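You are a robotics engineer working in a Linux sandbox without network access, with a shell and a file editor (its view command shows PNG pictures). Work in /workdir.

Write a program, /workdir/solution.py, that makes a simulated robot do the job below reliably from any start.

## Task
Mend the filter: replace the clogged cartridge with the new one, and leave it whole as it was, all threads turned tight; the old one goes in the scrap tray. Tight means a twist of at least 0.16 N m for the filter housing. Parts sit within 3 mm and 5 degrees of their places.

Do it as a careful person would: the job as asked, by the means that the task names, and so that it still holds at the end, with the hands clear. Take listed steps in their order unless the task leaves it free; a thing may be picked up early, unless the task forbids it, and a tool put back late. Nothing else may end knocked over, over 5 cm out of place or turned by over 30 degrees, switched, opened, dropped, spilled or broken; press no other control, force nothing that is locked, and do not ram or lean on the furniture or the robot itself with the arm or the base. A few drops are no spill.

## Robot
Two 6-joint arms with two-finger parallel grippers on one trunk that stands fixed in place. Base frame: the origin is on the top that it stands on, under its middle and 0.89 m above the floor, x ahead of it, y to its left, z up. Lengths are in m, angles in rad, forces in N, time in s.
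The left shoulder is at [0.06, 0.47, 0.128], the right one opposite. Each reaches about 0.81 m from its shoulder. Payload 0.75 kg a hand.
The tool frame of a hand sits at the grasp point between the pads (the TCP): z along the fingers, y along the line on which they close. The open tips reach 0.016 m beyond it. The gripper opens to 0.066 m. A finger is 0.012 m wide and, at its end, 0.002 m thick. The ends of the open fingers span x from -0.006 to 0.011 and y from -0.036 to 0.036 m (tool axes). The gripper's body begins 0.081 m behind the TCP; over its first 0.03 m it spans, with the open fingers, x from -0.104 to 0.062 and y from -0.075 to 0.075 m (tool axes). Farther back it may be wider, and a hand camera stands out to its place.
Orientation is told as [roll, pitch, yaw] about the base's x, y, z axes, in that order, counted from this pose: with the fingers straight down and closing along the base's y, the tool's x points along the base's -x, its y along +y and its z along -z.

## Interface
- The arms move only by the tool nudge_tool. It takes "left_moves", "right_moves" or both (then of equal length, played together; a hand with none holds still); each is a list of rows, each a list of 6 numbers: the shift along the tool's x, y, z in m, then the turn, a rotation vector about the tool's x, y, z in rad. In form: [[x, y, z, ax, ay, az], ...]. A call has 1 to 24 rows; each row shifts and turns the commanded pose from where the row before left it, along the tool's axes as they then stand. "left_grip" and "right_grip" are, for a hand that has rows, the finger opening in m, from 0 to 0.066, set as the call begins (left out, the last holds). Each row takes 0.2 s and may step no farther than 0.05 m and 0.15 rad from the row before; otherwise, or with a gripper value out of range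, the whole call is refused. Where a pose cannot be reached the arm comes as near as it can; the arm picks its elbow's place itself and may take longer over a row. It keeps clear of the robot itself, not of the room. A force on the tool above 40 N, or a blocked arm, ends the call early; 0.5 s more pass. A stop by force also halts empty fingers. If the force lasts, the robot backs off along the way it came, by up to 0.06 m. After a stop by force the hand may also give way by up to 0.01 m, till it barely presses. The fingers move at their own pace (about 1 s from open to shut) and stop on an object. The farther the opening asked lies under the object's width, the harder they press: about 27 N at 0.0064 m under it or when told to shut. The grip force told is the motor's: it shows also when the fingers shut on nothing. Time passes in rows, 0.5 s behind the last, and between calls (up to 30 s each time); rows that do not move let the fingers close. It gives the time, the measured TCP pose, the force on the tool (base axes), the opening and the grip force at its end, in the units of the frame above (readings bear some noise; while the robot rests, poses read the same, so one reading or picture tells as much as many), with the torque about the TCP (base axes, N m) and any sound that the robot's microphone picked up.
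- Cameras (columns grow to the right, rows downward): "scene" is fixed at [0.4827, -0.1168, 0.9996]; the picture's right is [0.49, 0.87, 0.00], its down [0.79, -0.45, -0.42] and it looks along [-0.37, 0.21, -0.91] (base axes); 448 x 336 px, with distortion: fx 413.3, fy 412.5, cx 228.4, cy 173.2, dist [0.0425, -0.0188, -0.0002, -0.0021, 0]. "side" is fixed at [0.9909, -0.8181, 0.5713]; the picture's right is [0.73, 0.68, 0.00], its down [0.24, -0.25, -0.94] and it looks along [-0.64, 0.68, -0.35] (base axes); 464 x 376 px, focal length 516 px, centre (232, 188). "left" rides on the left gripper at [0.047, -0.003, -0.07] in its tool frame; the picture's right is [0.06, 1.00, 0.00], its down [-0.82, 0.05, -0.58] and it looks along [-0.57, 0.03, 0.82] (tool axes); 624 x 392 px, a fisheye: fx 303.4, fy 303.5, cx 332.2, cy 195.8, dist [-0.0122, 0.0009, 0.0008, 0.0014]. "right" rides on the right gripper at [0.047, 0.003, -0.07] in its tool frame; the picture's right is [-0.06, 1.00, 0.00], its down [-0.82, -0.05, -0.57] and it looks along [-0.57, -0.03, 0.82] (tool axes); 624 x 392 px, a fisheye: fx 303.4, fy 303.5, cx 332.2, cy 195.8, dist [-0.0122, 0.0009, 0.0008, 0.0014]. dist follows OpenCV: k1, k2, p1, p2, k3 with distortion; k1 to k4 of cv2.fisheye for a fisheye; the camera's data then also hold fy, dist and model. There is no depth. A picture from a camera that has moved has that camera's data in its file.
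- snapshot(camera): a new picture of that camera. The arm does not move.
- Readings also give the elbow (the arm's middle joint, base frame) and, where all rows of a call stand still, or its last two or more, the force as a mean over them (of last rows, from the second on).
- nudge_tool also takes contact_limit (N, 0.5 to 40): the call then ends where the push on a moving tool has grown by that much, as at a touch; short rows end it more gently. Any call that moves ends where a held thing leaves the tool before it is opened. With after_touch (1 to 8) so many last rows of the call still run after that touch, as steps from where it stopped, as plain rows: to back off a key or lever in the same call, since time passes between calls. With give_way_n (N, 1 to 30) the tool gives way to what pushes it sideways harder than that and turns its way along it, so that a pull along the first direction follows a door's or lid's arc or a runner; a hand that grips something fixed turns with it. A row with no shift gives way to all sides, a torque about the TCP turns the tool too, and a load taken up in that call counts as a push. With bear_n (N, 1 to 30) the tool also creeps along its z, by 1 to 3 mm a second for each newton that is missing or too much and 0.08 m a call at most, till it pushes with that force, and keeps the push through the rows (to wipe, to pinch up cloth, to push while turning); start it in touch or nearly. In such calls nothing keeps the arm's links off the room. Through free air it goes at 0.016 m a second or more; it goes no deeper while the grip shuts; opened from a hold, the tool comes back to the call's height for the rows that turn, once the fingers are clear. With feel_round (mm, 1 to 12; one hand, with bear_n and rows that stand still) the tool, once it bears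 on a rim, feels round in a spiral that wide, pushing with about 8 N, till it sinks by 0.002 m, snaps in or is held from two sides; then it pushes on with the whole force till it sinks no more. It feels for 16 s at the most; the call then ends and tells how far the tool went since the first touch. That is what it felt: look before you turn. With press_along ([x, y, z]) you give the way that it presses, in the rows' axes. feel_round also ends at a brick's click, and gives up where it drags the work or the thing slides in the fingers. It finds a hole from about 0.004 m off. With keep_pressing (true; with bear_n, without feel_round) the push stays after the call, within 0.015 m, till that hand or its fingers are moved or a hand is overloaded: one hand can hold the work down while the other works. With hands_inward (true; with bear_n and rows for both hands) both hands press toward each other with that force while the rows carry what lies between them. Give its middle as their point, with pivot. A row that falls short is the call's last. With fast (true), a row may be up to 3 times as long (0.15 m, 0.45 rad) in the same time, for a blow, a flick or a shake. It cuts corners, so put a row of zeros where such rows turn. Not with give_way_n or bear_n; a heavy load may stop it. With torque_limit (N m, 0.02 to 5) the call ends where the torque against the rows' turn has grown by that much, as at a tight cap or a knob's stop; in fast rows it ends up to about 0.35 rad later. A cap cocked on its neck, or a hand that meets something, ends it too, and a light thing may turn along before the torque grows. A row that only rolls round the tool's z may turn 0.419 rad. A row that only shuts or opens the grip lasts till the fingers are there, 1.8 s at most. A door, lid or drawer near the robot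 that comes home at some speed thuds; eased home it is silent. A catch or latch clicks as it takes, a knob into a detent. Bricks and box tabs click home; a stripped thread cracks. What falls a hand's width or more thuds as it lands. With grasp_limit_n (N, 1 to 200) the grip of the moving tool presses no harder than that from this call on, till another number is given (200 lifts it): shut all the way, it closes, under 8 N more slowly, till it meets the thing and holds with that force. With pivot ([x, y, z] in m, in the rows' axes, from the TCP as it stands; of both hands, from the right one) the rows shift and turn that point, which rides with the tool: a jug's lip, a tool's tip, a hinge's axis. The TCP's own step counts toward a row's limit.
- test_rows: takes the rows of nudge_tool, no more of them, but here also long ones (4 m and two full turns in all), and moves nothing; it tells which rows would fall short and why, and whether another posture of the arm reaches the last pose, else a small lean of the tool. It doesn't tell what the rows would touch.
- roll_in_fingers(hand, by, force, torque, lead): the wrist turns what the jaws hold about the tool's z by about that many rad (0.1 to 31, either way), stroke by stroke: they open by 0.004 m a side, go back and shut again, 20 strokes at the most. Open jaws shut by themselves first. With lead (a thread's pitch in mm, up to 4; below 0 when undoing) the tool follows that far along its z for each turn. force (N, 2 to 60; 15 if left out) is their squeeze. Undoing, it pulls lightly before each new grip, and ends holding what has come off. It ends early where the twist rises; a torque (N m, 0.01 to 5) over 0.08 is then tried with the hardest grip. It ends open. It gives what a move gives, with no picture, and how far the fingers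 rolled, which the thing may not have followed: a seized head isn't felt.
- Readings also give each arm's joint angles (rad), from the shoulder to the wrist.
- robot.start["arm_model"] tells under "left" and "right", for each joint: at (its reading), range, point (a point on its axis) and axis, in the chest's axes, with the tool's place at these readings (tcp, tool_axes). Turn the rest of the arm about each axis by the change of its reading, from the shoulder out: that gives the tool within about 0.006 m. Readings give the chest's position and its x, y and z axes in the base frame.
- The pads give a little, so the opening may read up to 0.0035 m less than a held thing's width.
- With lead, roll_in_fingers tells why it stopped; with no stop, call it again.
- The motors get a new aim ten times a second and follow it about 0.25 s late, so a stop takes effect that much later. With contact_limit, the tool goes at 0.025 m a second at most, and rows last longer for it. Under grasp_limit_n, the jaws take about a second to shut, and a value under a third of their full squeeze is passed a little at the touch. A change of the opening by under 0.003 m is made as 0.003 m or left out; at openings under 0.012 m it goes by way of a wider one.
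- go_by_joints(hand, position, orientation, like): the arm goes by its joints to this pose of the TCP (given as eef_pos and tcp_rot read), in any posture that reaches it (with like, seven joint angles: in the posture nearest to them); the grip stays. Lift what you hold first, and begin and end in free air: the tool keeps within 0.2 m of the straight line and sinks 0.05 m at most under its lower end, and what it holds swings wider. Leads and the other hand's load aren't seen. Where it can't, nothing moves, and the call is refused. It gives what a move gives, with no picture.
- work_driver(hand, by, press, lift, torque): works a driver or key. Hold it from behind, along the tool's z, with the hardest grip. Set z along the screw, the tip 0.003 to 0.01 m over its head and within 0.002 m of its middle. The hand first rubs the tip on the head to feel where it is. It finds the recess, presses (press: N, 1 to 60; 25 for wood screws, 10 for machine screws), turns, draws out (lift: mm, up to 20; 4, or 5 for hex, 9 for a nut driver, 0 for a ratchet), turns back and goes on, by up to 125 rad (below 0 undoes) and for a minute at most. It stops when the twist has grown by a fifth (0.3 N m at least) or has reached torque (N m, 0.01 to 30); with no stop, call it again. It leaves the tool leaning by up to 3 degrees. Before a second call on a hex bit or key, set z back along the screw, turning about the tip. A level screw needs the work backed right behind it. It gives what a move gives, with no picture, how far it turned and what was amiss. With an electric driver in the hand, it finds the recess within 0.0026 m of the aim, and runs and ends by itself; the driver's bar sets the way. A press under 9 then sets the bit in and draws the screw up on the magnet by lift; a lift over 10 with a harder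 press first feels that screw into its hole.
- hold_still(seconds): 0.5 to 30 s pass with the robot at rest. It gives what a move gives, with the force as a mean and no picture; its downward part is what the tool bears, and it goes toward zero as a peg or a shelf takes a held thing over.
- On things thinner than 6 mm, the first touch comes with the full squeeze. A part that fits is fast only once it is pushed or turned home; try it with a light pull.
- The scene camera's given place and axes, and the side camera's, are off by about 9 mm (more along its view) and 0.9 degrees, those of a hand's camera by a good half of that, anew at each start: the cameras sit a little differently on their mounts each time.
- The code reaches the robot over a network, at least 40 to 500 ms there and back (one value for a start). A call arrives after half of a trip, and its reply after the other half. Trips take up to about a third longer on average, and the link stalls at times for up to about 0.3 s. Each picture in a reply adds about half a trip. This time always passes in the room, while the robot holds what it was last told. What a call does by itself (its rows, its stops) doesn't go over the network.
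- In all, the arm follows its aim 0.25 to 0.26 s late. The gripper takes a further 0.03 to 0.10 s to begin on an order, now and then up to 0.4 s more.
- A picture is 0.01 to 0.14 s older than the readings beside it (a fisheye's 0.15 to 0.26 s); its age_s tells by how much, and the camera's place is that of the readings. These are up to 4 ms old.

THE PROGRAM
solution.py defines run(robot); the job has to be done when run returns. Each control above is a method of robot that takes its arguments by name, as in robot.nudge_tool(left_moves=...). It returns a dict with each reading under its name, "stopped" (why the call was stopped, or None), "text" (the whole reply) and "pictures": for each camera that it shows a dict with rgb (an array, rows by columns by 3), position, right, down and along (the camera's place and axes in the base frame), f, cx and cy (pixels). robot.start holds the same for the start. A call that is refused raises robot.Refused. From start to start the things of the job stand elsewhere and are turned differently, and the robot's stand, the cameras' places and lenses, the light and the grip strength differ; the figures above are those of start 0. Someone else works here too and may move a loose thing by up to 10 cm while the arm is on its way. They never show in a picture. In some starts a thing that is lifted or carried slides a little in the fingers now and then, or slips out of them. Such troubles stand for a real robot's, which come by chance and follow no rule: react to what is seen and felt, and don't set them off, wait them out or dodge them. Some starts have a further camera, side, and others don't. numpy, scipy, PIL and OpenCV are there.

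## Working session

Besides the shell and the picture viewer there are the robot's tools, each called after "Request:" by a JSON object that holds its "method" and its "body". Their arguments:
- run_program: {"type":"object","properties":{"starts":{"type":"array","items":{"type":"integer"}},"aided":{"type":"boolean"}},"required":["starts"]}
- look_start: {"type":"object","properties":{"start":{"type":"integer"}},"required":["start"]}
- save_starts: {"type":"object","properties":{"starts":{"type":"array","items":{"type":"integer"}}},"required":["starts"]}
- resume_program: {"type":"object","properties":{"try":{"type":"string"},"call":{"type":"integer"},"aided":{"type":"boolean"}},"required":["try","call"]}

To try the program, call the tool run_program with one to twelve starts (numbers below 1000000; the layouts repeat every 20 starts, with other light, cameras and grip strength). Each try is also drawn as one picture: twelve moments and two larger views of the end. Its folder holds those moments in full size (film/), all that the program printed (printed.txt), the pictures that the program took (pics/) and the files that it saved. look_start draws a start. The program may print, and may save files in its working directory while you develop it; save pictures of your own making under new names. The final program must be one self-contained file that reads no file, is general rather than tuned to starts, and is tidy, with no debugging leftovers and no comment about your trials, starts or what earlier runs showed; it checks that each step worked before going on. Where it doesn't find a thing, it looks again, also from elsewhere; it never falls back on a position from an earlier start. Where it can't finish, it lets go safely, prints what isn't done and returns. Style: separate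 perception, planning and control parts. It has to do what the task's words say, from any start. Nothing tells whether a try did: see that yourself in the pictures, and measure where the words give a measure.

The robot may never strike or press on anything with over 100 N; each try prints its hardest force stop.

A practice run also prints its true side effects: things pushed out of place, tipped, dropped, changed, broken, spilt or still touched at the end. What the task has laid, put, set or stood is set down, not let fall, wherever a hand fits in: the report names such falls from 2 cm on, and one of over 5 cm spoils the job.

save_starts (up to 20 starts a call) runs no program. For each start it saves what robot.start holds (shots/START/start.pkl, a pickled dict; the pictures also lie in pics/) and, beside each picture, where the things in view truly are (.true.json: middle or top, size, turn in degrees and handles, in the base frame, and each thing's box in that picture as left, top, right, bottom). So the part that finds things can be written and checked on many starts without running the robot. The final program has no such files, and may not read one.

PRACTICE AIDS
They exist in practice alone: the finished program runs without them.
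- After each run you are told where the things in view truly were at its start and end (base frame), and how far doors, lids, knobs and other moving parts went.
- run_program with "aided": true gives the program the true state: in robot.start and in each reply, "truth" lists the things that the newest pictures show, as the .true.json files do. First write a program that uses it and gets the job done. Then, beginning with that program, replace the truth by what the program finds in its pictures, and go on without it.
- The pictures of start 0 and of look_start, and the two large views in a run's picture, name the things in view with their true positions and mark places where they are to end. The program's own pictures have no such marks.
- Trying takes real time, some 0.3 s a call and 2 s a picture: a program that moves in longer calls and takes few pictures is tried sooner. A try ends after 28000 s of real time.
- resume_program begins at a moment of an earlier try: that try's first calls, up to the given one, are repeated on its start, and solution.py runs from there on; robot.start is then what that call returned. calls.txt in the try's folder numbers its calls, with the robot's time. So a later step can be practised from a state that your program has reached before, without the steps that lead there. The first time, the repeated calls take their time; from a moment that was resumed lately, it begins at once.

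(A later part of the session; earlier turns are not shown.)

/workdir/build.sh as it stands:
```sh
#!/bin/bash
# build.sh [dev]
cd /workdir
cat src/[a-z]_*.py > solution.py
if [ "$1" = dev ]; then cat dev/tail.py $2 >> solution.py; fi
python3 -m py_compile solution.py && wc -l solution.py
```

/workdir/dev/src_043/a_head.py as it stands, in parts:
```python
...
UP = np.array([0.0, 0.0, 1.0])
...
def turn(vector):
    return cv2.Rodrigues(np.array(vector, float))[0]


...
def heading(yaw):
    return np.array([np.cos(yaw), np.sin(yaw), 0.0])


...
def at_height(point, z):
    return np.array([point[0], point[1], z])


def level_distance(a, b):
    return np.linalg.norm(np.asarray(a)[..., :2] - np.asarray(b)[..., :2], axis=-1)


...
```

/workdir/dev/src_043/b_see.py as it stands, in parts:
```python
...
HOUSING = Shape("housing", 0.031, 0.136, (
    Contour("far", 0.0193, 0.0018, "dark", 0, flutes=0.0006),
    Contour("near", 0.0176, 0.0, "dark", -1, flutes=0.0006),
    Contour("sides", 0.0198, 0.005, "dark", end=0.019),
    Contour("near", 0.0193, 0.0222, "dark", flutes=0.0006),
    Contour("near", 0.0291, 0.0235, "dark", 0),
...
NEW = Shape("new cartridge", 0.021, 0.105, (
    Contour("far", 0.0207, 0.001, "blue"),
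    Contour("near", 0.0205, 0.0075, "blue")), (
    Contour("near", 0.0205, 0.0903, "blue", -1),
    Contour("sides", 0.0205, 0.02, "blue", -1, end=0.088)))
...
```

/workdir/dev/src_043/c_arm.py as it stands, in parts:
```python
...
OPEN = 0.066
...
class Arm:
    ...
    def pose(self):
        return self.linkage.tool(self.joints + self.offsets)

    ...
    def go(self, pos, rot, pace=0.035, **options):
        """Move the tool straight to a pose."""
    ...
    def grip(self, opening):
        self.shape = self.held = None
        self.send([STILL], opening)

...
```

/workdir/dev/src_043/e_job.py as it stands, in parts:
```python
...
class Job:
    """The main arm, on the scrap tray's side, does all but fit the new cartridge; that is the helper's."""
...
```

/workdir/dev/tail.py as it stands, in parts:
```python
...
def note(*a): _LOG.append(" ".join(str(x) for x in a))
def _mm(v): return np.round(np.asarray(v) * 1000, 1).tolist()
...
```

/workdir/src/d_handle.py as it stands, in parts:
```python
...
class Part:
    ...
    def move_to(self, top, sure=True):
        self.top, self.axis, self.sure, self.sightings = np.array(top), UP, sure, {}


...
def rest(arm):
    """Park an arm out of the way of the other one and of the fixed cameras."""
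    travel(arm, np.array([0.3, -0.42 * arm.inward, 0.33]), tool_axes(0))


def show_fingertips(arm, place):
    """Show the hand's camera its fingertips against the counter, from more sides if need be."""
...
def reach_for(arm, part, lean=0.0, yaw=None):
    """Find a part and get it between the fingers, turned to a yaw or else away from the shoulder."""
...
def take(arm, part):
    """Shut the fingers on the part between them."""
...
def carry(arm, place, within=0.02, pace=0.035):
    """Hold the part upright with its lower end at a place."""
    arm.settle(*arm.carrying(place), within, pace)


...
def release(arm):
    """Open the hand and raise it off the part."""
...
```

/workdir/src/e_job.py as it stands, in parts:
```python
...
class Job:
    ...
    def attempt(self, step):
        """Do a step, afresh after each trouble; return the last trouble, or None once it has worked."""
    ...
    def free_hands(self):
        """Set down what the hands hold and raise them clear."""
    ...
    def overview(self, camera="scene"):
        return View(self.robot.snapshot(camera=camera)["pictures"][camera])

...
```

```bash
cd /workdir; cat > dev/exp_drop.py <<'E'

# ---- practice only: let the housing and the new cartridge fall askew, and pick them up again
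def _drop(job, arm, part, rng):
    take(arm, part); top = part.top.copy()
    arm.go(arm.pose()[0] + 0.07 * UP, arm.pose()[1])
    arm.go(arm.pose()[0], turn(0.3 * heading(rng.uniform(-np.pi, np.pi))) @ arm.pose()[1])
    arm.grip(OPEN); arm.go(arm.pose()[0] + 0.05 * UP, arm.pose()[1])
    part.move_to(top, sure=False); note("===== dropped", part.shape.name, _mm(top))
    def step():
        reach_for(arm, part, 0.2); take(arm, part)
        carry(arm, at_height(part.top, 0.03)); arm.go(arm.pose()[0] - 0.026 * UP, arm.pose()[1], 0.005, free=False); release(arm)
    print(part.shape.name, "result:", job.attempt(step)); rest(arm)
def _run0(robot):
    job = Job(robot)
    rng = np.random.default_rng(int(abs(robot.start["left_eef_pos"][0] * 1e5 + robot.start["right_eef_pos"][1] * 1e6)))
    for step in (job.survey, job.unscrew, job.park_housing): assert not job.attempt(step)
    assert not job.attempt(lambda: reach_for(job.main, job.parts[HOUSING], 0.2))
    try: _drop(job, job.main, job.parts[HOUSING], rng)
    except Trouble as e: print("drop failed", e); job.free_hands(); rest(job.main)
    arm, new = job.helper, job.parts[NEW]
    show_fingertips(arm, new.top)
    reach_for(arm, new, 0.1, 0.0 if level_distance(new.top, arm.linkage.shoulder) < 0.35 else None)
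    _drop(job, arm, new, rng); job.overview()
E
./build.sh dev dev/exp_drop.py
```

```text
1523 solution.py
```

Request:
{"method": "run_program", "body": {"starts": [0,1,2,3,5,6,8,9,12,13,16,17], "aided": true}}

```text
start 0: the program ran to its end; ended at 360 s after 182 calls; force stops 0; side effects: none; picture: runs/048_start0/film.png
truly, at the start (base frame, m): water filter base middle [0.204, 0.009, 0.098], turned 99.0 degrees; new cartridge middle [0.124, 0.279, 0.057], turned 98.0 degrees; filter housing middle [0.212, -0.037, 0.093], turned 99.0 degrees; scrap top [0.075, -0.234, 0.004], turned 81.0 degrees; scrap tray middle [0.075, -0.234, 0.015], turned 81.0 degrees; blue saucer tray middle [0.086, 0.273, 0.006], turned 98.0 degrees
truly, at the end (base frame, m): water filter base middle [0.204, 0.009, 0.098], turned 99.0 degrees; new cartridge middle [0.139, 0.267, 0.057], turned 101.0 degrees; filter housing middle [0.232, -0.27, 0.068], turned -143.0 degrees; clogged cartridge middle [0.212, -0.037, 0.078], turned 99.0 degrees; scrap top [0.075, -0.234, 0.004], turned 81.0 degrees; blue saucer tray middle [0.086, 0.273, 0.006], turned 98.0 degrees; scrap tray middle [0.075, -0.234, 0.015], turned 81.0 degrees
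housing result: None
new cartridge result: None
calls 182 pics 43 t 359.6

start 1: the program ran to its end; ended at 2293 s after 555 calls; force stops 0; side effects: none; picture: runs/048_start1/film.png
truly, at the start (base frame, m): water filter base middle [0.148, -0.011, 0.098], turned -77.0 degrees; new cartridge middle [0.042, -0.251, 0.057], turned -97.0 degrees; filter housing middle [0.138, 0.034, 0.093], turned -77.0 degrees; scrap top [0.121, 0.268, 0.004], turned -68.0 degrees; water filter leaflet middle [0.368, -0.096, 0.133], turned -93.0 degrees; scrap tray middle [0.121, 0.268, 0.015], turned -68.0 degrees; blue saucer tray middle [0.079, -0.255, 0.006], turned -97.0 degrees
truly, at the end (base frame, m): water filter base middle [0.148, -0.011, 0.098], turned -77.0 degrees; new cartridge middle [0.15, -0.123, 0.021], turned 99.0 degrees; filter housing middle [0.303, 0.171, 0.068], turned 46.0 degrees; clogged cartridge middle [0.138, 0.034, 0.078], turned -77.0 degrees; scrap top [0.121, 0.268, 0.004], turned -68.0 degrees; scrap tray middle [0.121, 0.268, 0.015], turned -68.0 degrees; water filter leaflet middle [0.368, -0.096, 0.133], turned -93.0 degrees; blue saucer tray middle [0.079, -0.255, 0.006], turned -97.0 degrees
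housing result: None
trouble at call 170 the new cartridge can't be found
trouble at call 213 the new cartridge lies where the hand can't get at it
trouble at call 255 the new cartridge lies where the hand can't get at it
trouble at call 297 the new cartridge lies where the hand can't get at it
trouble at call 339 the new cartridge lies where the hand can't get at it
trouble at call 381 the new cartridge lies where the hand can't get at it
trouble at call 423 the new cartridge lies where the hand can't get at it
trouble at call 465 the new cartridge lies where the hand can't get at it
trouble at call 507 the new cartridge lies where the hand can't get at it
trouble at call 549 the new cartridge lies where the hand can't get at it
new cartridge result: the new cartridge lies where the hand can't get at it
calls 555 pics 96 t 2293.2

start 2: the program ran to its end; ended at 1957 s after 544 calls; force stops 0; side effects: none; picture: runs/048_start2/film.png
truly, at the start (base frame, m): water filter base middle [0.187, -0.016, 0.098], turned -121.0 degrees; new cartridge middle [0.153, -0.269, 0.057], turned -86.0 degrees; filter housing middle [0.211, 0.023, 0.093], turned -121.0 degrees; scrap top [0.196, 0.263, 0.004], turned -63.0 degrees; water filter leaflet middle [0.471, -0.077, 0.133], turned -79.0 degrees; scrap tray middle [0.196, 0.263, 0.015], turned -63.0 degrees; blue saucer tray middle [0.191, -0.266, 0.006], turned -86.0 degrees
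truly, at the end (base frame, m): water filter base middle [0.187, -0.016, 0.098], turned -121.0 degrees; new cartridge middle [0.214, -0.266, 0.057], turned 44.0 degrees; filter housing middle [0.113, 0.133, 0.068], turned 178.0 degrees; clogged cartridge middle [0.211, 0.023, 0.078], turned -118.0 degrees; scrap top [0.194, 0.27, 0.004], turned -65.0 degrees; scrap tray middle [0.194, 0.27, 0.015], turned -65.0 degrees; blue saucer tray middle [0.191, -0.266, 0.006], turned -86.0 degrees
trouble at call 145 the housing can't be found
trouble at call 195 the housing can't be found
trouble at call 244 the housing can't be found
trouble at call 296 the housing can't be found
trouble at call 332 the left arm was stopped: out of reach
trouble at call 348 the housing can't be found
trouble at call 383 the fingers have missed the housing
housing result: None
trouble at call 479 the new cartridge can't be found
new cartridge result: None
calls 544 pics 125 t 1956.4

start 3: the program ran to its end; ended at 2657 s after 617 calls; force stops 0; side effects: none; picture: runs/048_start3/film.png
truly, at the start (base frame, m): water filter base middle [0.266, -0.043, 0.098], turned -78.0 degrees; new cartridge middle [0.08, -0.284, 0.057], turned -119.0 degrees; filter housing middle [0.257, 0.002, 0.093], turned -78.0 degrees; scrap top [0.081, 0.223, 0.004], turned -70.0 degrees; water filter leaflet middle [0.494, -0.124, 0.133], turned -94.0 degrees; blue saucer tray middle [0.113, -0.303, 0.006], turned -119.0 degrees; scrap tray middle [0.081, 0.223, 0.015], turned -70.0 degrees
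truly, at the end (base frame, m): water filter base middle [0.266, -0.043, 0.098], turned -78.0 degrees; new cartridge middle [0.127, -0.33, 0.025], turned -117.0 degrees; filter housing middle [0.253, 0.178, 0.068], turned 71.0 degrees; clogged cartridge middle [0.257, 0.002, 0.078], turned -78.0 degrees; scrap top [0.081, 0.223, 0.004], turned -70.0 degrees; blue saucer tray middle [0.12, -0.308, 0.006], turned -120.0 degrees; water filter leaflet middle [0.494, -0.124, 0.133], turned -94.0 degrees; scrap tray middle [0.081, 0.223, 0.015], turned -70.0 degrees; yoghurt maker base middle [0.595, 0.33, 0.653], turned -90.0 degrees
trouble at call 140 the housing can't be found
housing result: None
trouble at call 232 the new cartridge can't be found
trouble at call 275 the new cartridge lies where the hand can't get at it
trouble at call 317 the new cartridge lies where the hand can't get at it
trouble at call 359 the new cartridge lies where the hand can't get at it
trouble at call 401 the new cartridge lies where the hand can't get at it
trouble at call 443 the new cartridge lies where the hand can't get at it
trouble at call 485 the new cartridge lies where the hand can't get at it
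trouble at call 527 the new cartridge lies where the hand can't get at it
trouble at call 569 the new cartridge lies where the hand can't get at it
trouble at call 611 the new cartridge lies where the hand can't get at it
new cartridge result: the new cartridge lies where the hand can't get at it
calls 617 pics 108 t 2656.4

start 5: the program ran to its end; ended at 1706 s after 498 calls; force stops 0; side effects: none; picture: runs/048_start5/film.png
truly, at the start (base frame, m): water filter base middle [0.178, -0.013, 0.098], turned -123.0 degrees; new cartridge middle [0.034, -0.246, 0.057], turned -85.0 degrees; filter housing middle [0.203, 0.026, 0.093], turned -123.0 degrees; scrap top [0.128, 0.257, 0.004], turned -61.0 degrees; water filter leaflet middle [0.463, -0.021, 0.133], turned -91.0 degrees; scrap tray middle [0.128, 0.257, 0.015], turned -61.0 degrees; blue saucer tray middle [0.072, -0.243, 0.006], turned -85.0 degrees
truly, at the end (base frame, m): water filter base middle [0.179, -0.014, 0.098], turned -122.0 degrees; new cartridge middle [0.06, -0.24, 0.057], turned -50.0 degrees; filter housing middle [0.287, 0.154, 0.068], turned -91.0 degrees; clogged cartridge middle [0.203, 0.025, 0.078], turned -122.0 degrees; scrap top [0.128, 0.257, 0.004], turned -61.0 degrees; scrap tray middle [0.128, 0.257, 0.015], turned -61.0 degrees; blue saucer tray middle [0.072, -0.243, 0.006], turned -85.0 degrees
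trouble at call 128 the housing can't be found
trouble at call 182 the housing can't be found
trouble at call 233 the housing can't be found
trouble at call 284 the housing can't be found
housing result: None
trouble at call 374 the new cartridge can't be found
trouble at call 430 the new cartridge can't be found
new cartridge result: None
calls 498 pics 91 t 1705.9

start 6: the program ran to its end; ended at 2756 s after 656 calls; force stops 0; side effects: wf new on the floor; picture: runs/048_start6/film.png
truly, at the start (base frame, m): water filter base middle [0.175, -0.009, 0.098], turned -107.0 degrees; new cartridge middle [0.06, -0.271, 0.057], turned -111.0 degrees; filter housing middle [0.188, 0.035, 0.093], turned -107.0 degrees; scrap top [0.151, 0.252, 0.004], turned -60.0 degrees; water filter leaflet middle [0.424, -0.112, 0.133], turned -97.0 degrees; scrap tray middle [0.151, 0.252, 0.015], turned -60.0 degrees; blue saucer tray middle [0.095, -0.284, 0.006], turned -111.0 degrees
truly, at the end (base frame, m): water filter base middle [0.175, -0.009, 0.098], turned -107.0 degrees; new cartridge middle [-0.412, -0.269, -0.869], turned 76.0 degrees; filter housing middle [0.325, 0.174, 0.068], turned 11.0 degrees; clogged cartridge middle [0.188, 0.035, 0.078], turned -107.0 degrees; scrap top [0.15, 0.253, 0.004], turned -60.0 degrees; water filter leaflet middle [0.431, -0.118, 0.133], turned -99.0 degrees; blue saucer tray middle [0.095, -0.284, 0.006], turned -111.0 degrees; scrap tray middle [0.15, 0.253, 0.015], turned -60.0 degrees
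trouble at call 123 the housing can't be found
trouble at call 173 the housing can't be found
trouble at call 224 the housing can't be found
trouble at call 275 the housing can't be found
housing result: None
trouble at call 368 the new cartridge can't be found
trouble at call 413 the new cartridge can't be found
trouble at call 454 the new cartridge can't be found
trouble at call 501 the new cartridge can't be found
trouble at call 548 the new cartridge can't be found
trouble at call 589 the new cartridge can't be found
trouble at call 631 the fingers have missed the new cartridge
trouble at call 639 the right arm was stopped: out of reach
trouble at call 645 the right arm was stopped: out of reach
trouble at call 651 the right arm was stopped: out of reach
new cartridge result: the right arm was stopped: out of reach
Traceback (most recent call last):
  File "solution.py", line 850, in travel
    arm.go(pos, rot)
    ~~~~~~^^^^^^^^^^
  File "solution.py", line 657, in go
    return self.follow([joints - self.offsets for joints in path[1:]], **options)
           ~~~~~~~~~~~^^^^^^^^^^^^^^^^^^^^^^^^^^^^^^^^^^^^^^^^^^^^^^^^^^^^^^^^^^^
  File "solution.py", line 636, in follow
    raise Trouble(f"the {self.side} arm was stopped: {stopped}")
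<run_path>.Trouble: the right arm was stopped: out of reach
calls 656 pics 139 t 2756.1

start 8: the program ran to its end; ended at 888 s after 297 calls; force stops 0; side effects: none; picture: runs/048_start8/film.png
truly, at the start (base frame, m): water filter base middle [0.262, -0.024, 0.098], turned -82.0 degrees; new cartridge middle [0.155, -0.275, 0.057], turned -120.0 degrees; filter housing middle [0.255, 0.022, 0.093], turned -82.0 degrees; scrap top [0.171, 0.239, 0.004], turned -92.0 degrees; water filter leaflet middle [0.492, -0.077, 0.133], turned -88.0 degrees; blue saucer tray middle [0.188, -0.294, 0.006], turned -120.0 degrees; scrap tray middle [0.171, 0.239, 0.015], turned -92.0 degrees
truly, at the end (base frame, m): water filter base middle [0.262, -0.024, 0.098], turned -82.0 degrees; new cartridge middle [0.178, -0.266, 0.057], turned -123.0 degrees; filter housing middle [0.119, 0.088, 0.068], turned -146.0 degrees; clogged cartridge middle [0.255, 0.022, 0.078], turned -82.0 degrees; scrap top [0.173, 0.256, 0.004], turned -98.0 degrees; blue saucer tray middle [0.188, -0.294, 0.006], turned -120.0 degrees; scrap tray middle [0.173, 0.256, 0.015], turned -98.0 degrees
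trouble at call 142 the housing can't be found
trouble at call 196 the housing can't be found
housing result: None
new cartridge result: None
calls 297 pics 58 t 886.8

start 9: the program ran to its end; ended at 2242 s after 543 calls; force stops 0; side effects: wf housing on the floor; picture: runs/048_start9/film.png
truly, at the start (base frame, m): water filter base middle [0.142, 0.04, 0.098], turned 95.0 degrees; new cartridge middle [0.109, 0.282, 0.057], turned 78.0 degrees; filter housing middle [0.146, -0.006, 0.093], turned 95.0 degrees; scrap top [0.147, -0.257, 0.004], turned 77.0 degrees; scrap tray middle [0.147, -0.257, 0.015], turned 77.0 degrees; blue saucer tray middle [0.072, 0.289, 0.006], turned 78.0 degrees
truly, at the end (base frame, m): water filter base middle [0.142, 0.04, 0.098], turned 95.0 degrees; new cartridge middle [0.109, 0.282, 0.057], turned 78.0 degrees; filter housing middle [1.13, 0.068, -0.859], turned 93.0 degrees; clogged cartridge middle [0.146, -0.006, 0.078], turned 95.0 degrees; scrap top [0.147, -0.257, 0.004], turned 77.0 degrees; scrap tray middle [0.147, -0.257, 0.015], turned 77.0 degrees; blue saucer tray middle [0.072, 0.289, 0.006], turned 78.0 degrees
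trouble at call 146 the housing can't be found
trouble at call 192 the housing can't be found
trouble at call 238 the housing can't be found
trouble at call 288 the housing can't be found
trouble at call 332 the housing can't be found
trouble at call 378 the housing can't be found
trouble at call 431 the housing can't be found
trouble at call 490 the housing can't be found
trouble at call 527 the right arm was stopped: out of reach
trouble at call 533 the right arm was stopped: out of reach
housing result: the right arm was stopped: out of reach
drop failed the right arm was stopped: out of reach
trouble at call 538 the right arm was stopped: out of reach
Traceback (most recent call last):
  File "solution.py", line 850, in travel
    arm.go(pos, rot)
    ~~~~~~^^^^^^^^^^
  File "solution.py", line 657, in go
    return self.follow([joints - self.offsets for joints in path[1:]], **options)
           ~~~~~~~~~~~^^^^^^^^^^^^^^^^^^^^^^^^^^^^^^^^^^^^^^^^^^^^^^^^^^^^^^^^^^^
  File "solution.py", line 636, in follow
    raise Trouble(f"the {self.side} arm was stopped: {stopped}")
<run_path>.Trouble: the right arm was stopped: out of reach

During handling of the above exception, another exception occurred:

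Traceback (most recent call last):
  File "solution.py", line 850, in travel
    arm.go(pos, rot)
    ~~~~~~^^^^^^^^^^
  File "solution.py", line 657, in go
    return self.follow([joints - self.offsets for joints in path[1:]], **options)
           ~~~~~~~~~~~^^^^^^^^^^^^^^^^^^^^^^^^^^^^^^^^^^^^^^^^^^^^^^^^^^^^^^^^^^^
  File "solution.py", line 636, in follow
    raise Trouble(f"the {self.side} arm was stopped: {stopped}")
<run_path>.Trouble: the right arm was stopped: out of reach
calls 543 pics 130 t 2241.8

start 12: the program ran to its end; ended at 824 s after 310 calls; force stops 0; side effects: none; picture: runs/048_start12/film.png
truly, at the start (base frame, m): water filter base middle [0.149, -0.016, 0.098], turned -103.0 degrees; new cartridge middle [0.136, -0.258, 0.057], turned -111.0 degrees; filter housing middle [0.159, 0.029, 0.093], turned -103.0 degrees; scrap top [0.085, 0.258, 0.004], turned -96.0 degrees; water filter leaflet middle [0.461, -0.09, 0.133], turned -111.0 degrees; blue saucer tray middle [0.172, -0.272, 0.006], turned -111.0 degrees; scrap tray middle [0.085, 0.258, 0.015], turned -96.0 degrees
truly, at the end (base frame, m): water filter base middle [0.149, -0.016, 0.098], turned -103.0 degrees; new cartridge middle [0.159, -0.287, 0.057], turned 163.0 degrees; filter housing middle [0.308, 0.062, 0.068], turned -32.0 degrees; clogged cartridge middle [0.159, 0.029, 0.078], turned -103.0 degrees; scrap top [0.085, 0.258, 0.004], turned -96.0 degrees; blue saucer tray middle [0.172, -0.272, 0.006], turned -110.0 degrees; scrap tray middle [0.085, 0.258, 0.015], turned -96.0 degrees; yoghurt maker base middle [0.595, 0.38, 0.653], turned -90.0 degrees; water filter leaflet middle [0.461, -0.09, 0.133], turned -111.0 degrees
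truly, parts that move: pizza box lid turns from 90 (shut) to 0 (open) degrees: 0 at the start, 0 to 0 on the way, 0 at the end; pizza box lid flap turns from 90 (shut) to 0 (open) degrees: 0 at the start, 0 to 0 on the way, 0 at the end
trouble at call 147 the housing can't be found
housing result: None
trouble at call 242 the new cartridge can't be found
new cartridge result: None
calls 310 pics 72 t 823.6

start 13: the program ran to its end; ended at 301 s after 167 calls; force stops 0; side effects: none; picture: runs/048_start13/film.png
truly, at the start (base frame, m): water filter base middle [0.158, -0.035, 0.098], turned -108.0 degrees; new cartridge middle [0.081, -0.28, 0.057], turned -74.0 degrees; filter housing middle [0.171, 0.009, 0.093], turned -108.0 degrees; scrap top [0.17, 0.238, 0.004], turned -53.0 degrees; water filter leaflet middle [0.431, 0.035, 0.133], turned -99.0 degrees; scrap tray middle [0.17, 0.238, 0.015], turned -53.0 degrees; blue saucer tray middle [0.117, -0.27, 0.006], turned -74.0 degrees
truly, at the end (base frame, m): water filter base middle [0.158, -0.035, 0.098], turned -107.0 degrees; new cartridge middle [0.08, -0.303, 0.057], turned -79.0 degrees; filter housing middle [0.087, 0.177, 0.068], turned -4.0 degrees; clogged cartridge middle [0.171, 0.009, 0.078], turned -107.0 degrees; scrap top [0.17, 0.238, 0.004], turned -53.0 degrees; scrap tray middle [0.17, 0.238, 0.015], turned -53.0 degrees; blue saucer tray middle [0.117, -0.27, 0.006], turned -74.0 degrees
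housing result: None
new cartridge result: None
calls 167 pics 39 t 300.7

start 16: the program ran to its end; ended at 1063 s after 361 calls; force stops 0; side effects: none; picture: runs/048_start16/film.png
truly, at the start (base frame, m): water filter base middle [0.184, 0.012, 0.098], turned 82.0 degrees; new cartridge middle [0.16, 0.316, 0.057], turned 123.0 degrees; filter housing middle [0.178, -0.033, 0.093], turned 82.0 degrees; scrap top [0.168, -0.267, 0.004], turned 59.0 degrees; scrap tray middle [0.168, -0.267, 0.015], turned 59.0 degrees; blue saucer tray middle [0.128, 0.295, 0.006], turned 123.0 degrees
truly, at the end (base frame, m): water filter base middle [0.184, 0.012, 0.098], turned 82.0 degrees; new cartridge middle [0.124, 0.306, 0.057], turned -89.0 degrees; filter housing middle [0.063, -0.138, 0.068], turned -82.0 degrees; clogged cartridge middle [0.178, -0.033, 0.078], turned 82.0 degrees; scrap top [0.168, -0.267, 0.004], turned 59.0 degrees; scrap tray middle [0.168, -0.267, 0.015], turned 59.0 degrees; blue saucer tray middle [0.128, 0.295, 0.006], turned 123.0 degrees
trouble at call 143 the housing can't be found
trouble at call 199 the housing can't be found
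housing result: None
trouble at call 290 the new cartridge can't be found
new cartridge result: None
calls 361 pics 76 t 1062.6

start 17: the program ran to its end; ended at 2222 s after 545 calls; force stops 0; side effects: none; picture: runs/048_start17/film.png
truly, at the start (base frame, m): water filter base middle [0.149, -0.063, 0.098], turned -80.0 degrees; new cartridge middle [0.144, -0.287, 0.057], turned -109.0 degrees; filter housing middle [0.142, -0.018, 0.093], turned -80.0 degrees; scrap top [0.156, 0.191, 0.004], turned -77.0 degrees; water filter leaflet middle [0.445, -0.166, 0.133], turned -87.0 degrees; blue saucer tray middle [0.18, -0.299, 0.006], turned -109.0 degrees; scrap tray middle [0.156, 0.191, 0.015], turned -77.0 degrees
truly, at the end (base frame, m): water filter base middle [0.149, -0.063, 0.098], turned -80.0 degrees; new cartridge middle [0.193, -0.301, 0.057], turned 144.0 degrees; filter housing middle [0.313, 0.237, 0.068], turned 66.0 degrees; clogged cartridge middle [0.142, -0.018, 0.078], turned -80.0 degrees; scrap top [0.156, 0.191, 0.004], turned -77.0 degrees; blue saucer tray middle [0.18, -0.299, 0.006], turned -109.0 degrees; water filter leaflet middle [0.445, -0.166, 0.133], turned -87.0 degrees; scrap tray middle [0.156, 0.191, 0.015], turned -77.0 degrees
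housing result: None
trouble at call 176 the new cartridge can't be found
trouble at call 217 the new cartridge lies where the hand can't get at it
trouble at call 259 the new cartridge lies where the hand can't get at it
trouble at call 301 the new cartridge lies where the hand can't get at it
trouble at call 343 the new cartridge lies where the hand can't get at it
trouble at call 385 the new cartridge lies where the hand can't get at it
trouble at call 427 the new cartridge lies where the hand can't get at it
trouble at call 479 the new cartridge can't be found
new cartridge result: None
calls 545 pics 99 t 2222.0
```

```bash
cd /workdir; for s in 1 3 17; do echo "=== $s"; awk '/===== dropped new/,0' runs/048_start$s/trace.txt | grep "lying new\|take_lying\|TROUBLE" | cut -c1-230 | sed -n 1,26p; done
```

```text
=== 1
!!!!! TROUBLE the new cartridge can't be found
   pic41 lying new cartridge sup 0.52 flipped 0.43 top [117.6, -139.0, 4.6] axis [-0.98 -0.14  0.15] ([0.15, -0.123, 0.021], 90, 'err', [19.0, -8.9, -24.0])
   pic42 lying new cartridge sup 0.62 flipped 0.61 top [183.8, -127.8, 28.9] axis [0.99 0.17 0.  ] ([0.15, -0.123, 0.021], 90, 'err', [-18.0, -13.5, 7.9])
   pic43 lying new cartridge sup 0.48 flipped 0.28 top [207.1, -125.6, 18.8] axis [ 0.99  0.12 -0.04] ([0.15, -0.123, 0.021], 90, 'err', [5.0, -8.7, 0.1])
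   pic44 lying new cartridge sup 0.57 flipped 0.52 top [203.0, -98.8, 8.9] axis [ 0.99  0.12 -0.04] ([0.15, -0.123, 0.021], 90, 'err', [0.9, 18.1, -10.3])
   pic45 lying new cartridge sup 0.68 flipped 0.49 top [203.4, -116.2, 22.2] axis [ 1.    0.09 -0.  ] ([0.15, -0.123, 0.021], 90, 'err', [1.2, 1.9, 1.3])
   pic46 lying new cartridge sup 0.64 flipped 0.35 top [203.5, -116.7, 21.7] axis [ 1.    0.09 -0.01] ([0.15, -0.123, 0.021], 90, 'err', [1.2, 1.5, 1.2])
#201 t472 r take_lying/feel_down/go n8   p [155.3, -138.1, 249.6] gap 66.0 Fz -4.5 Tz 0.03  
#203 t480 r take_lying/feel_down/go n32   p [200.7, -117.4, 250.8] gap 66.0 Fz 4.0 Tz -0.07  
#204 t481 r take_lying/feel_down/go n5   p [198.5, -116.8, 228.4] gap 66.0 Fz 2.8 Tz 0.09  
#205 t485 r take_lying/feel_down/go n35  {'contact_limit': 16} p [195.0, -119.0, 199.7] gap 66.0 Fz -3.1 Tz -0.12 STOP stopped in row 10 (right hand): the force on the tool changed by as much as was asked; the commanded pose now  
#206 t486 r take_lying/feel_down/go n7   p [197.1, -119.2, 249.6] gap 66.0 Fz -5.8 Tz -0.06  
#207 t490 r take_lying/feel_down/go n12   p [191.2, -118.1, 249.0] gap 66.0 Fz 4.2 Tz -0.12  
#208 t491 r take_lying/feel_down/go n5   p [196.5, -118.6, 231.3] gap 66.0 Fz 4.0 Tz 0.05  
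#209 t495 r take_lying/feel_down/go n35  {'contact_limit': 16} p [192.5, -119.4, 199.0] gap 66.0 Fz -2.5 Tz -0.02 STOP stopped in row 11 (right hand): the force on the tool changed by as much as was asked; the commanded pose now  
#210 t496 r take_lying/feel_down/go n7   p [192.4, -119.4, 250.6] gap 66.0 Fz -5.1 Tz -0.04  
#211 t500 r take_lying/feel_down/go n12   p [193.6, -117.6, 249.3] gap 66.0 Fz 4.0 Tz -0.08  
#212 t501 r take_lying/feel_down/go n5   p [193.3, -117.3, 230.7] gap 66.0 Fz 3.3 Tz -0.12  
#213 t504 r take_lying/feel_down/go n35  {'contact_limit': 16} p [192.9, -118.0, 207.1] gap 66.0 Fz -1.8 Tz 0.06 STOP stopped in row 10 (right hand): the force on the tool changed by as much as was asked; the commanded pose now  
!!!!! TROUBLE the new cartridge lies where the hand can't get at it
   pic47 lying new cartridge sup 0.52 flipped 0.43 top [117.8, -139.0, 3.6] axis [-0.98 -0.13  0.14] ([0.15, -0.123, 0.021], 90, 'err', [19.3, -8.9, -25.0])
   pic48 lying new cartridge sup 0.61 flipped 0.61 top [183.8, -127.6, 28.8] axis [ 0.99  0.17 -0.  ] ([0.15, -0.123, 0.021], 90, 'err', [-18.0, -13.5, 7.9])
   pic49 lying new cartridge sup 0.40 flipped 0.25 top [206.8, -119.8, 23.2] axis [0.98 0.19 0.01] ([0.15, -0.123, 0.021], 90, 'err', [5.3, -6.9, 1.4])
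   pic50 lying new cartridge sup 0.57 flipped 0.54 top [201.7, -97.3, 4.9] axis [ 0.99  0.14 -0.08] ([0.15, -0.123, 0.021], 90, 'err', [-0.2, 18.4, -11.9])
   pic51 lying new cartridge sup 0.69 flipped 0.46 top [203.5, -116.5, 23.2] axis [1.   0.09 0.  ] ([0.15, -0.123, 0.021], 90, 'err', [1.2, 1.8, 2.0])
   pic52 lying new cartridge sup 0.63 flipped 0.35 top [203.7, -116.9, 22.3] axis [ 1.    0.09 -0.  ] ([0.15, -0.123, 0.021], 90, 'err', [1.4, 1.4, 1.5])
=== 3
!!!!! TROUBLE the new cartridge can't be found
   pic53 lying new cartridge sup 0.52 flipped 0.45 top [74.8, -305.9, 22.9] axis [-0.87  0.48  0.07] ([0.127, -0.33, 0.025], 90, 'err', [-6.3, -1.1, -5.9])
   pic54 lying new cartridge sup 0.64 flipped 0.51 top [218.9, -336.4, 12.5] axis [ 0.84 -0.54  0.05] ([0.127, -0.33, 0.025], 90, 'err', [47.8, 21.9, -15.4])
   pic55 lying new cartridge sup 0.26 flipped 0.24 top [165.3, -363.5, 24.3] axis [ 0.79 -0.61 -0.04] ([0.127, -0.33, 0.025], 90, 'err', [-3.2, -1.4, 1.1])
   pic56 lying new cartridge sup 0.76 flipped 0.59 top [188.0, -360.5, 28.7] axis [ 0.89 -0.46  0.02] ([0.127, -0.33, 0.025], 90, 'err', [14.4, -6.4, 2.6])
   pic57 lying new cartridge sup 0.75 flipped 0.44 top [183.1, -360.1, 26.0] axis [ 0.88 -0.47  0.02] ([0.127, -0.33, 0.025], 90, 'err', [9.9, -5.2, -0.1])
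   pic58 lying new cartridge sup 0.59 flipped 0.34 top [184.2, -359.0, 24.2] axis [ 0.88 -0.47 -0.01] ([0.127, -0.33, 0.025], 90, 'err', [10.8, -4.5, -0.3])
#262 t725 r take_lying/feel_down/go n10   p [129.4, -350.6, 250.0] gap 65.8 Fz -5.4 Tz -0.07  
#264 t732 r take_lying/feel_down/go n31   p [181.1, -356.8, 251.3] gap 65.8 Fz 2.7 Tz -0.08  
#265 t734 r take_lying/feel_down/go n5   p [178.8, -355.5, 231.1] gap 65.8 Fz 4.4 Tz 0.08  
#267 t743 r take_lying/feel_down/go n35  {'contact_limit': 16} p [181.5, -352.5, 58.0] gap 65.3 Fz 5.7 Tz 0.14 STOP out of reach ["right joints allow a turn about the tool's z of: [0.175, 0.0]"]
#268 t746 r take_lying/feel_down/go n13   p [181.6, -355.8, 245.9] gap 65.8 Fz -5.5 Tz -0.07  
#269 t749 r take_lying/feel_down/go n12   p [174.8, -354.2, 250.1] gap 65.8 Fz 3.9 Tz -0.09  
#270 t751 r take_lying/feel_down/go n5   p [177.1, -355.4, 230.4] gap 65.8 Fz 4.3 Tz 0.06  
#271 t757 r take_lying/feel_down/go n35  {'contact_limit': 16} p [176.9, -355.7, 96.3] gap 65.8 Fz 3.3 Tz 0.01 STOP out of reach ["right joints allow a turn about the tool's z of: [1.745, 0.0]"]
#272 t760 r take_lying/feel_down/go n11   p [179.1, -353.4, 250.8] gap 65.8 Fz -5.1 Tz -0.10  
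#273 t763 r take_lying/feel_down/go n12   p [175.9, -354.6, 250.5] gap 65.8 Fz 4.0 Tz -0.11  
#274 t765 r take_lying/feel_down/go n5   p [175.4, -353.5, 231.1] gap 65.8 Fz 4.3 Tz -0.08  
#275 t771 r take_lying/feel_down/go n35  {'contact_limit': 16} p [176.5, -352.6, 103.0] gap 65.8 Fz 3.5 Tz -0.09 STOP out of reach ["right joints allow a turn about the tool's z of: [0.0, -2.269]"]
!!!!! TROUBLE the new cartridge lies where the hand can't get at it
   pic59 lying new cartridge sup 0.52 flipped 0.45 top [74.8, -306.2, 23.4] axis [-0.87  0.48  0.1 ] ([0.127, -0.33, 0.025], 90, 'err', [-6.3, -1.1, -6.9])
   pic60 lying new cartridge sup 0.64 flipped 0.51 top [215.7, -337.3, 14.1] axis [ 0.85 -0.53  0.05] ([0.127, -0.33, 0.025], 90, 'err', [44.1, 20.4, -13.6])
   pic61 lying new cartridge sup 0.28 flipped 0.24 top [170.4, -352.9, 29.8] axis [ 0.82 -0.57 -0.03] ([0.127, -0.33, 0.025], 90, 'err', [0.4, 7.1, 6.1])
   pic62 lying new cartridge sup 0.76 flipped 0.59 top [187.3, -360.7, 26.8] axis [ 0.89 -0.46  0.01] ([0.127, -0.33, 0.025], 90, 'err', [13.8, -6.3, 1.4])
   pic63 lying new cartridge sup 0.76 flipped 0.46 top [183.2, -360.1, 25.8] axis [ 0.88 -0.47  0.01] ([0.127, -0.33, 0.025], 90, 'err', [9.8, -5.3, 0.2])
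   pic64 lying new cartridge sup 0.62 flipped 0.32 top [184.2, -359.3, 24.1] axis [ 0.88 -0.47 -0.01] ([0.127, -0.33, 0.025], 90, 'err', [10.8, -4.7, -0.4])
=== 17
!!!!! TROUBLE the new cartridge can't be found
   pic43 lying new cartridge sup 0.67 flipped 0.55 top [147.8, -150.8, 7.4] axis [-0.11  0.99  0.09] ([0.124, -0.19, 0.038], 79, 'err', [29.6, -12.8, -35.2])
   pic44 lying new cartridge sup 0.40 flipped 0.39 top [180.8, 26.5, 102.9] axis [0.48 0.37 0.79] ([0.124, -0.19, 0.038], 79, 'err', [31.4, 197.2, 23.2])
   pic45 lying new cartridge sup 0.37 flipped 0.36 top [143.8, -37.1, 99.2] axis [-0.29 -0.63  0.72] ([0.124, -0.19, 0.038], 79, 'err', [34.9, 186.0, 23.3])
   pic46 lying new cartridge sup 0.66 flipped 0.54 top [115.1, -137.9, 41.0] axis [-0.16  0.97  0.18] ([0.124, -0.19, 0.038], 79, 'err', [-0.2, 1.2, -6.4])
   pic47 lying new cartridge sup 0.64 flipped 0.51 top [114.6, -138.5, 46.8] axis [-0.15  0.97  0.17] ([0.124, -0.19, 0.038], 79, 'err', [-1.4, 0.4, -0.3])
   pic48 lying new cartridge sup 0.49 flipped 0.39 top [121.0, -136.8, 38.2] axis [-0.08  1.    0.05] ([0.124, -0.19, 0.038], 79, 'err', [1.1, 0.9, -2.4])
#205 t472 r take_lying/feel_down/go n9   p [100.6, -190.6, 247.2] gap 65.6 Fz -4.3 Tz 0.09  
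#207 t479 r take_lying/feel_down/go n30   p [121.1, -143.4, 252.1] gap 65.6 Fz -3.7 Tz 0.13  
#208 t480 r take_lying/feel_down/go n5   p [121.1, -141.6, 230.5] gap 65.6 Fz 1.9 Tz -0.08  
#209 t487 r take_lying/feel_down/go n33  {'contact_limit': 16} p [122.4, -140.6, 113.2] gap 65.6 Fz -1.3 Tz -0.07 STOP stopped in row 20 (right hand): the force on the tool changed by as much as was asked; the commanded pose now  
#210 t490 r take_lying/feel_down/go n10   p [120.8, -142.1, 246.5] gap 65.6 Fz -3.6 Tz 0.08  
#211 t492 r take_lying/feel_down/go n12   p [122.4, -145.3, 252.1] gap 65.6 Fz 2.8 Tz 0.11  
#212 t494 r take_lying/feel_down/go n5   p [122.1, -144.3, 230.5] gap 65.6 Fz 3.5 Tz 0.12  
#213 t500 r take_lying/feel_down/go n33  {'contact_limit': 16} p [121.9, -145.2, 119.3] gap 65.6 Fz -1.8 Tz -0.04 STOP stopped in row 20 (right hand): the force on the tool changed by as much as was asked; the commanded pose now  
#214 t503 r take_lying/feel_down/go n10   p [121.7, -142.2, 249.2] gap 65.6 Fz -3.2 Tz 0.02  
#215 t506 r take_lying/feel_down/go n12   p [122.7, -147.2, 250.4] gap 65.6 Fz 3.7 Tz 0.11  
#216 t508 r take_lying/feel_down/go n5   p [121.6, -146.8, 230.5] gap 65.6 Fz 3.6 Tz 0.02  
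#217 t514 r take_lying/feel_down/go n33  {'contact_limit': 16} p [118.6, -148.6, 119.1] gap 65.6 Fz -1.7 Tz -0.07 STOP stopped in row 19 (right hand): the force on the tool changed by as much as was asked; the commanded pose now  
!!!!! TROUBLE the new cartridge lies where the hand can't get at it
   pic49 lying new cartridge sup 0.67 flipped 0.56 top [149.0, -151.3, 4.4] axis [-0.11  0.99  0.08] ([0.124, -0.19, 0.038], 79, 'err', [30.6, -13.3, -37.8])
   pic50 lying new cartridge sup 0.41 flipped 0.34 top [140.8, 171.0, 22.4] axis [-0.97  0.23  0.02] ([0.124, -0.19, 0.038], 79, 'err', [67.9, 349.0, -16.8])
   pic51 lying new cartridge sup 0.40 flipped 0.32 top [145.2, -35.0, 102.7] axis [-0.26 -0.6   0.75] ([0.124, -0.19, 0.038], 79, 'err', [34.9, 186.6, 25.2])
   pic52 lying new cartridge sup 0.74 flipped 0.54 top [118.6, -141.0, 47.9] axis [-0.15  0.97  0.21] ([0.124, -0.19, 0.038], 79, 'err', [2.5, -1.7, -1.0])
   pic53 lying new cartridge sup 0.61 flipped 0.50 top [115.0, -138.5, 46.2] axis [-0.15  0.97  0.18] ([0.124, -0.19, 0.038], 79, 'err', [-1.2, 0.4, -1.2])
   pic54 lying new cartridge sup 0.57 flipped 0.40 top [117.4, -137.9, 43.7] axis [-0.13  0.98  0.13] ([0.124, -0.19, 0.038], 79, 'err', [0.1, 0.5, -1.1])
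```

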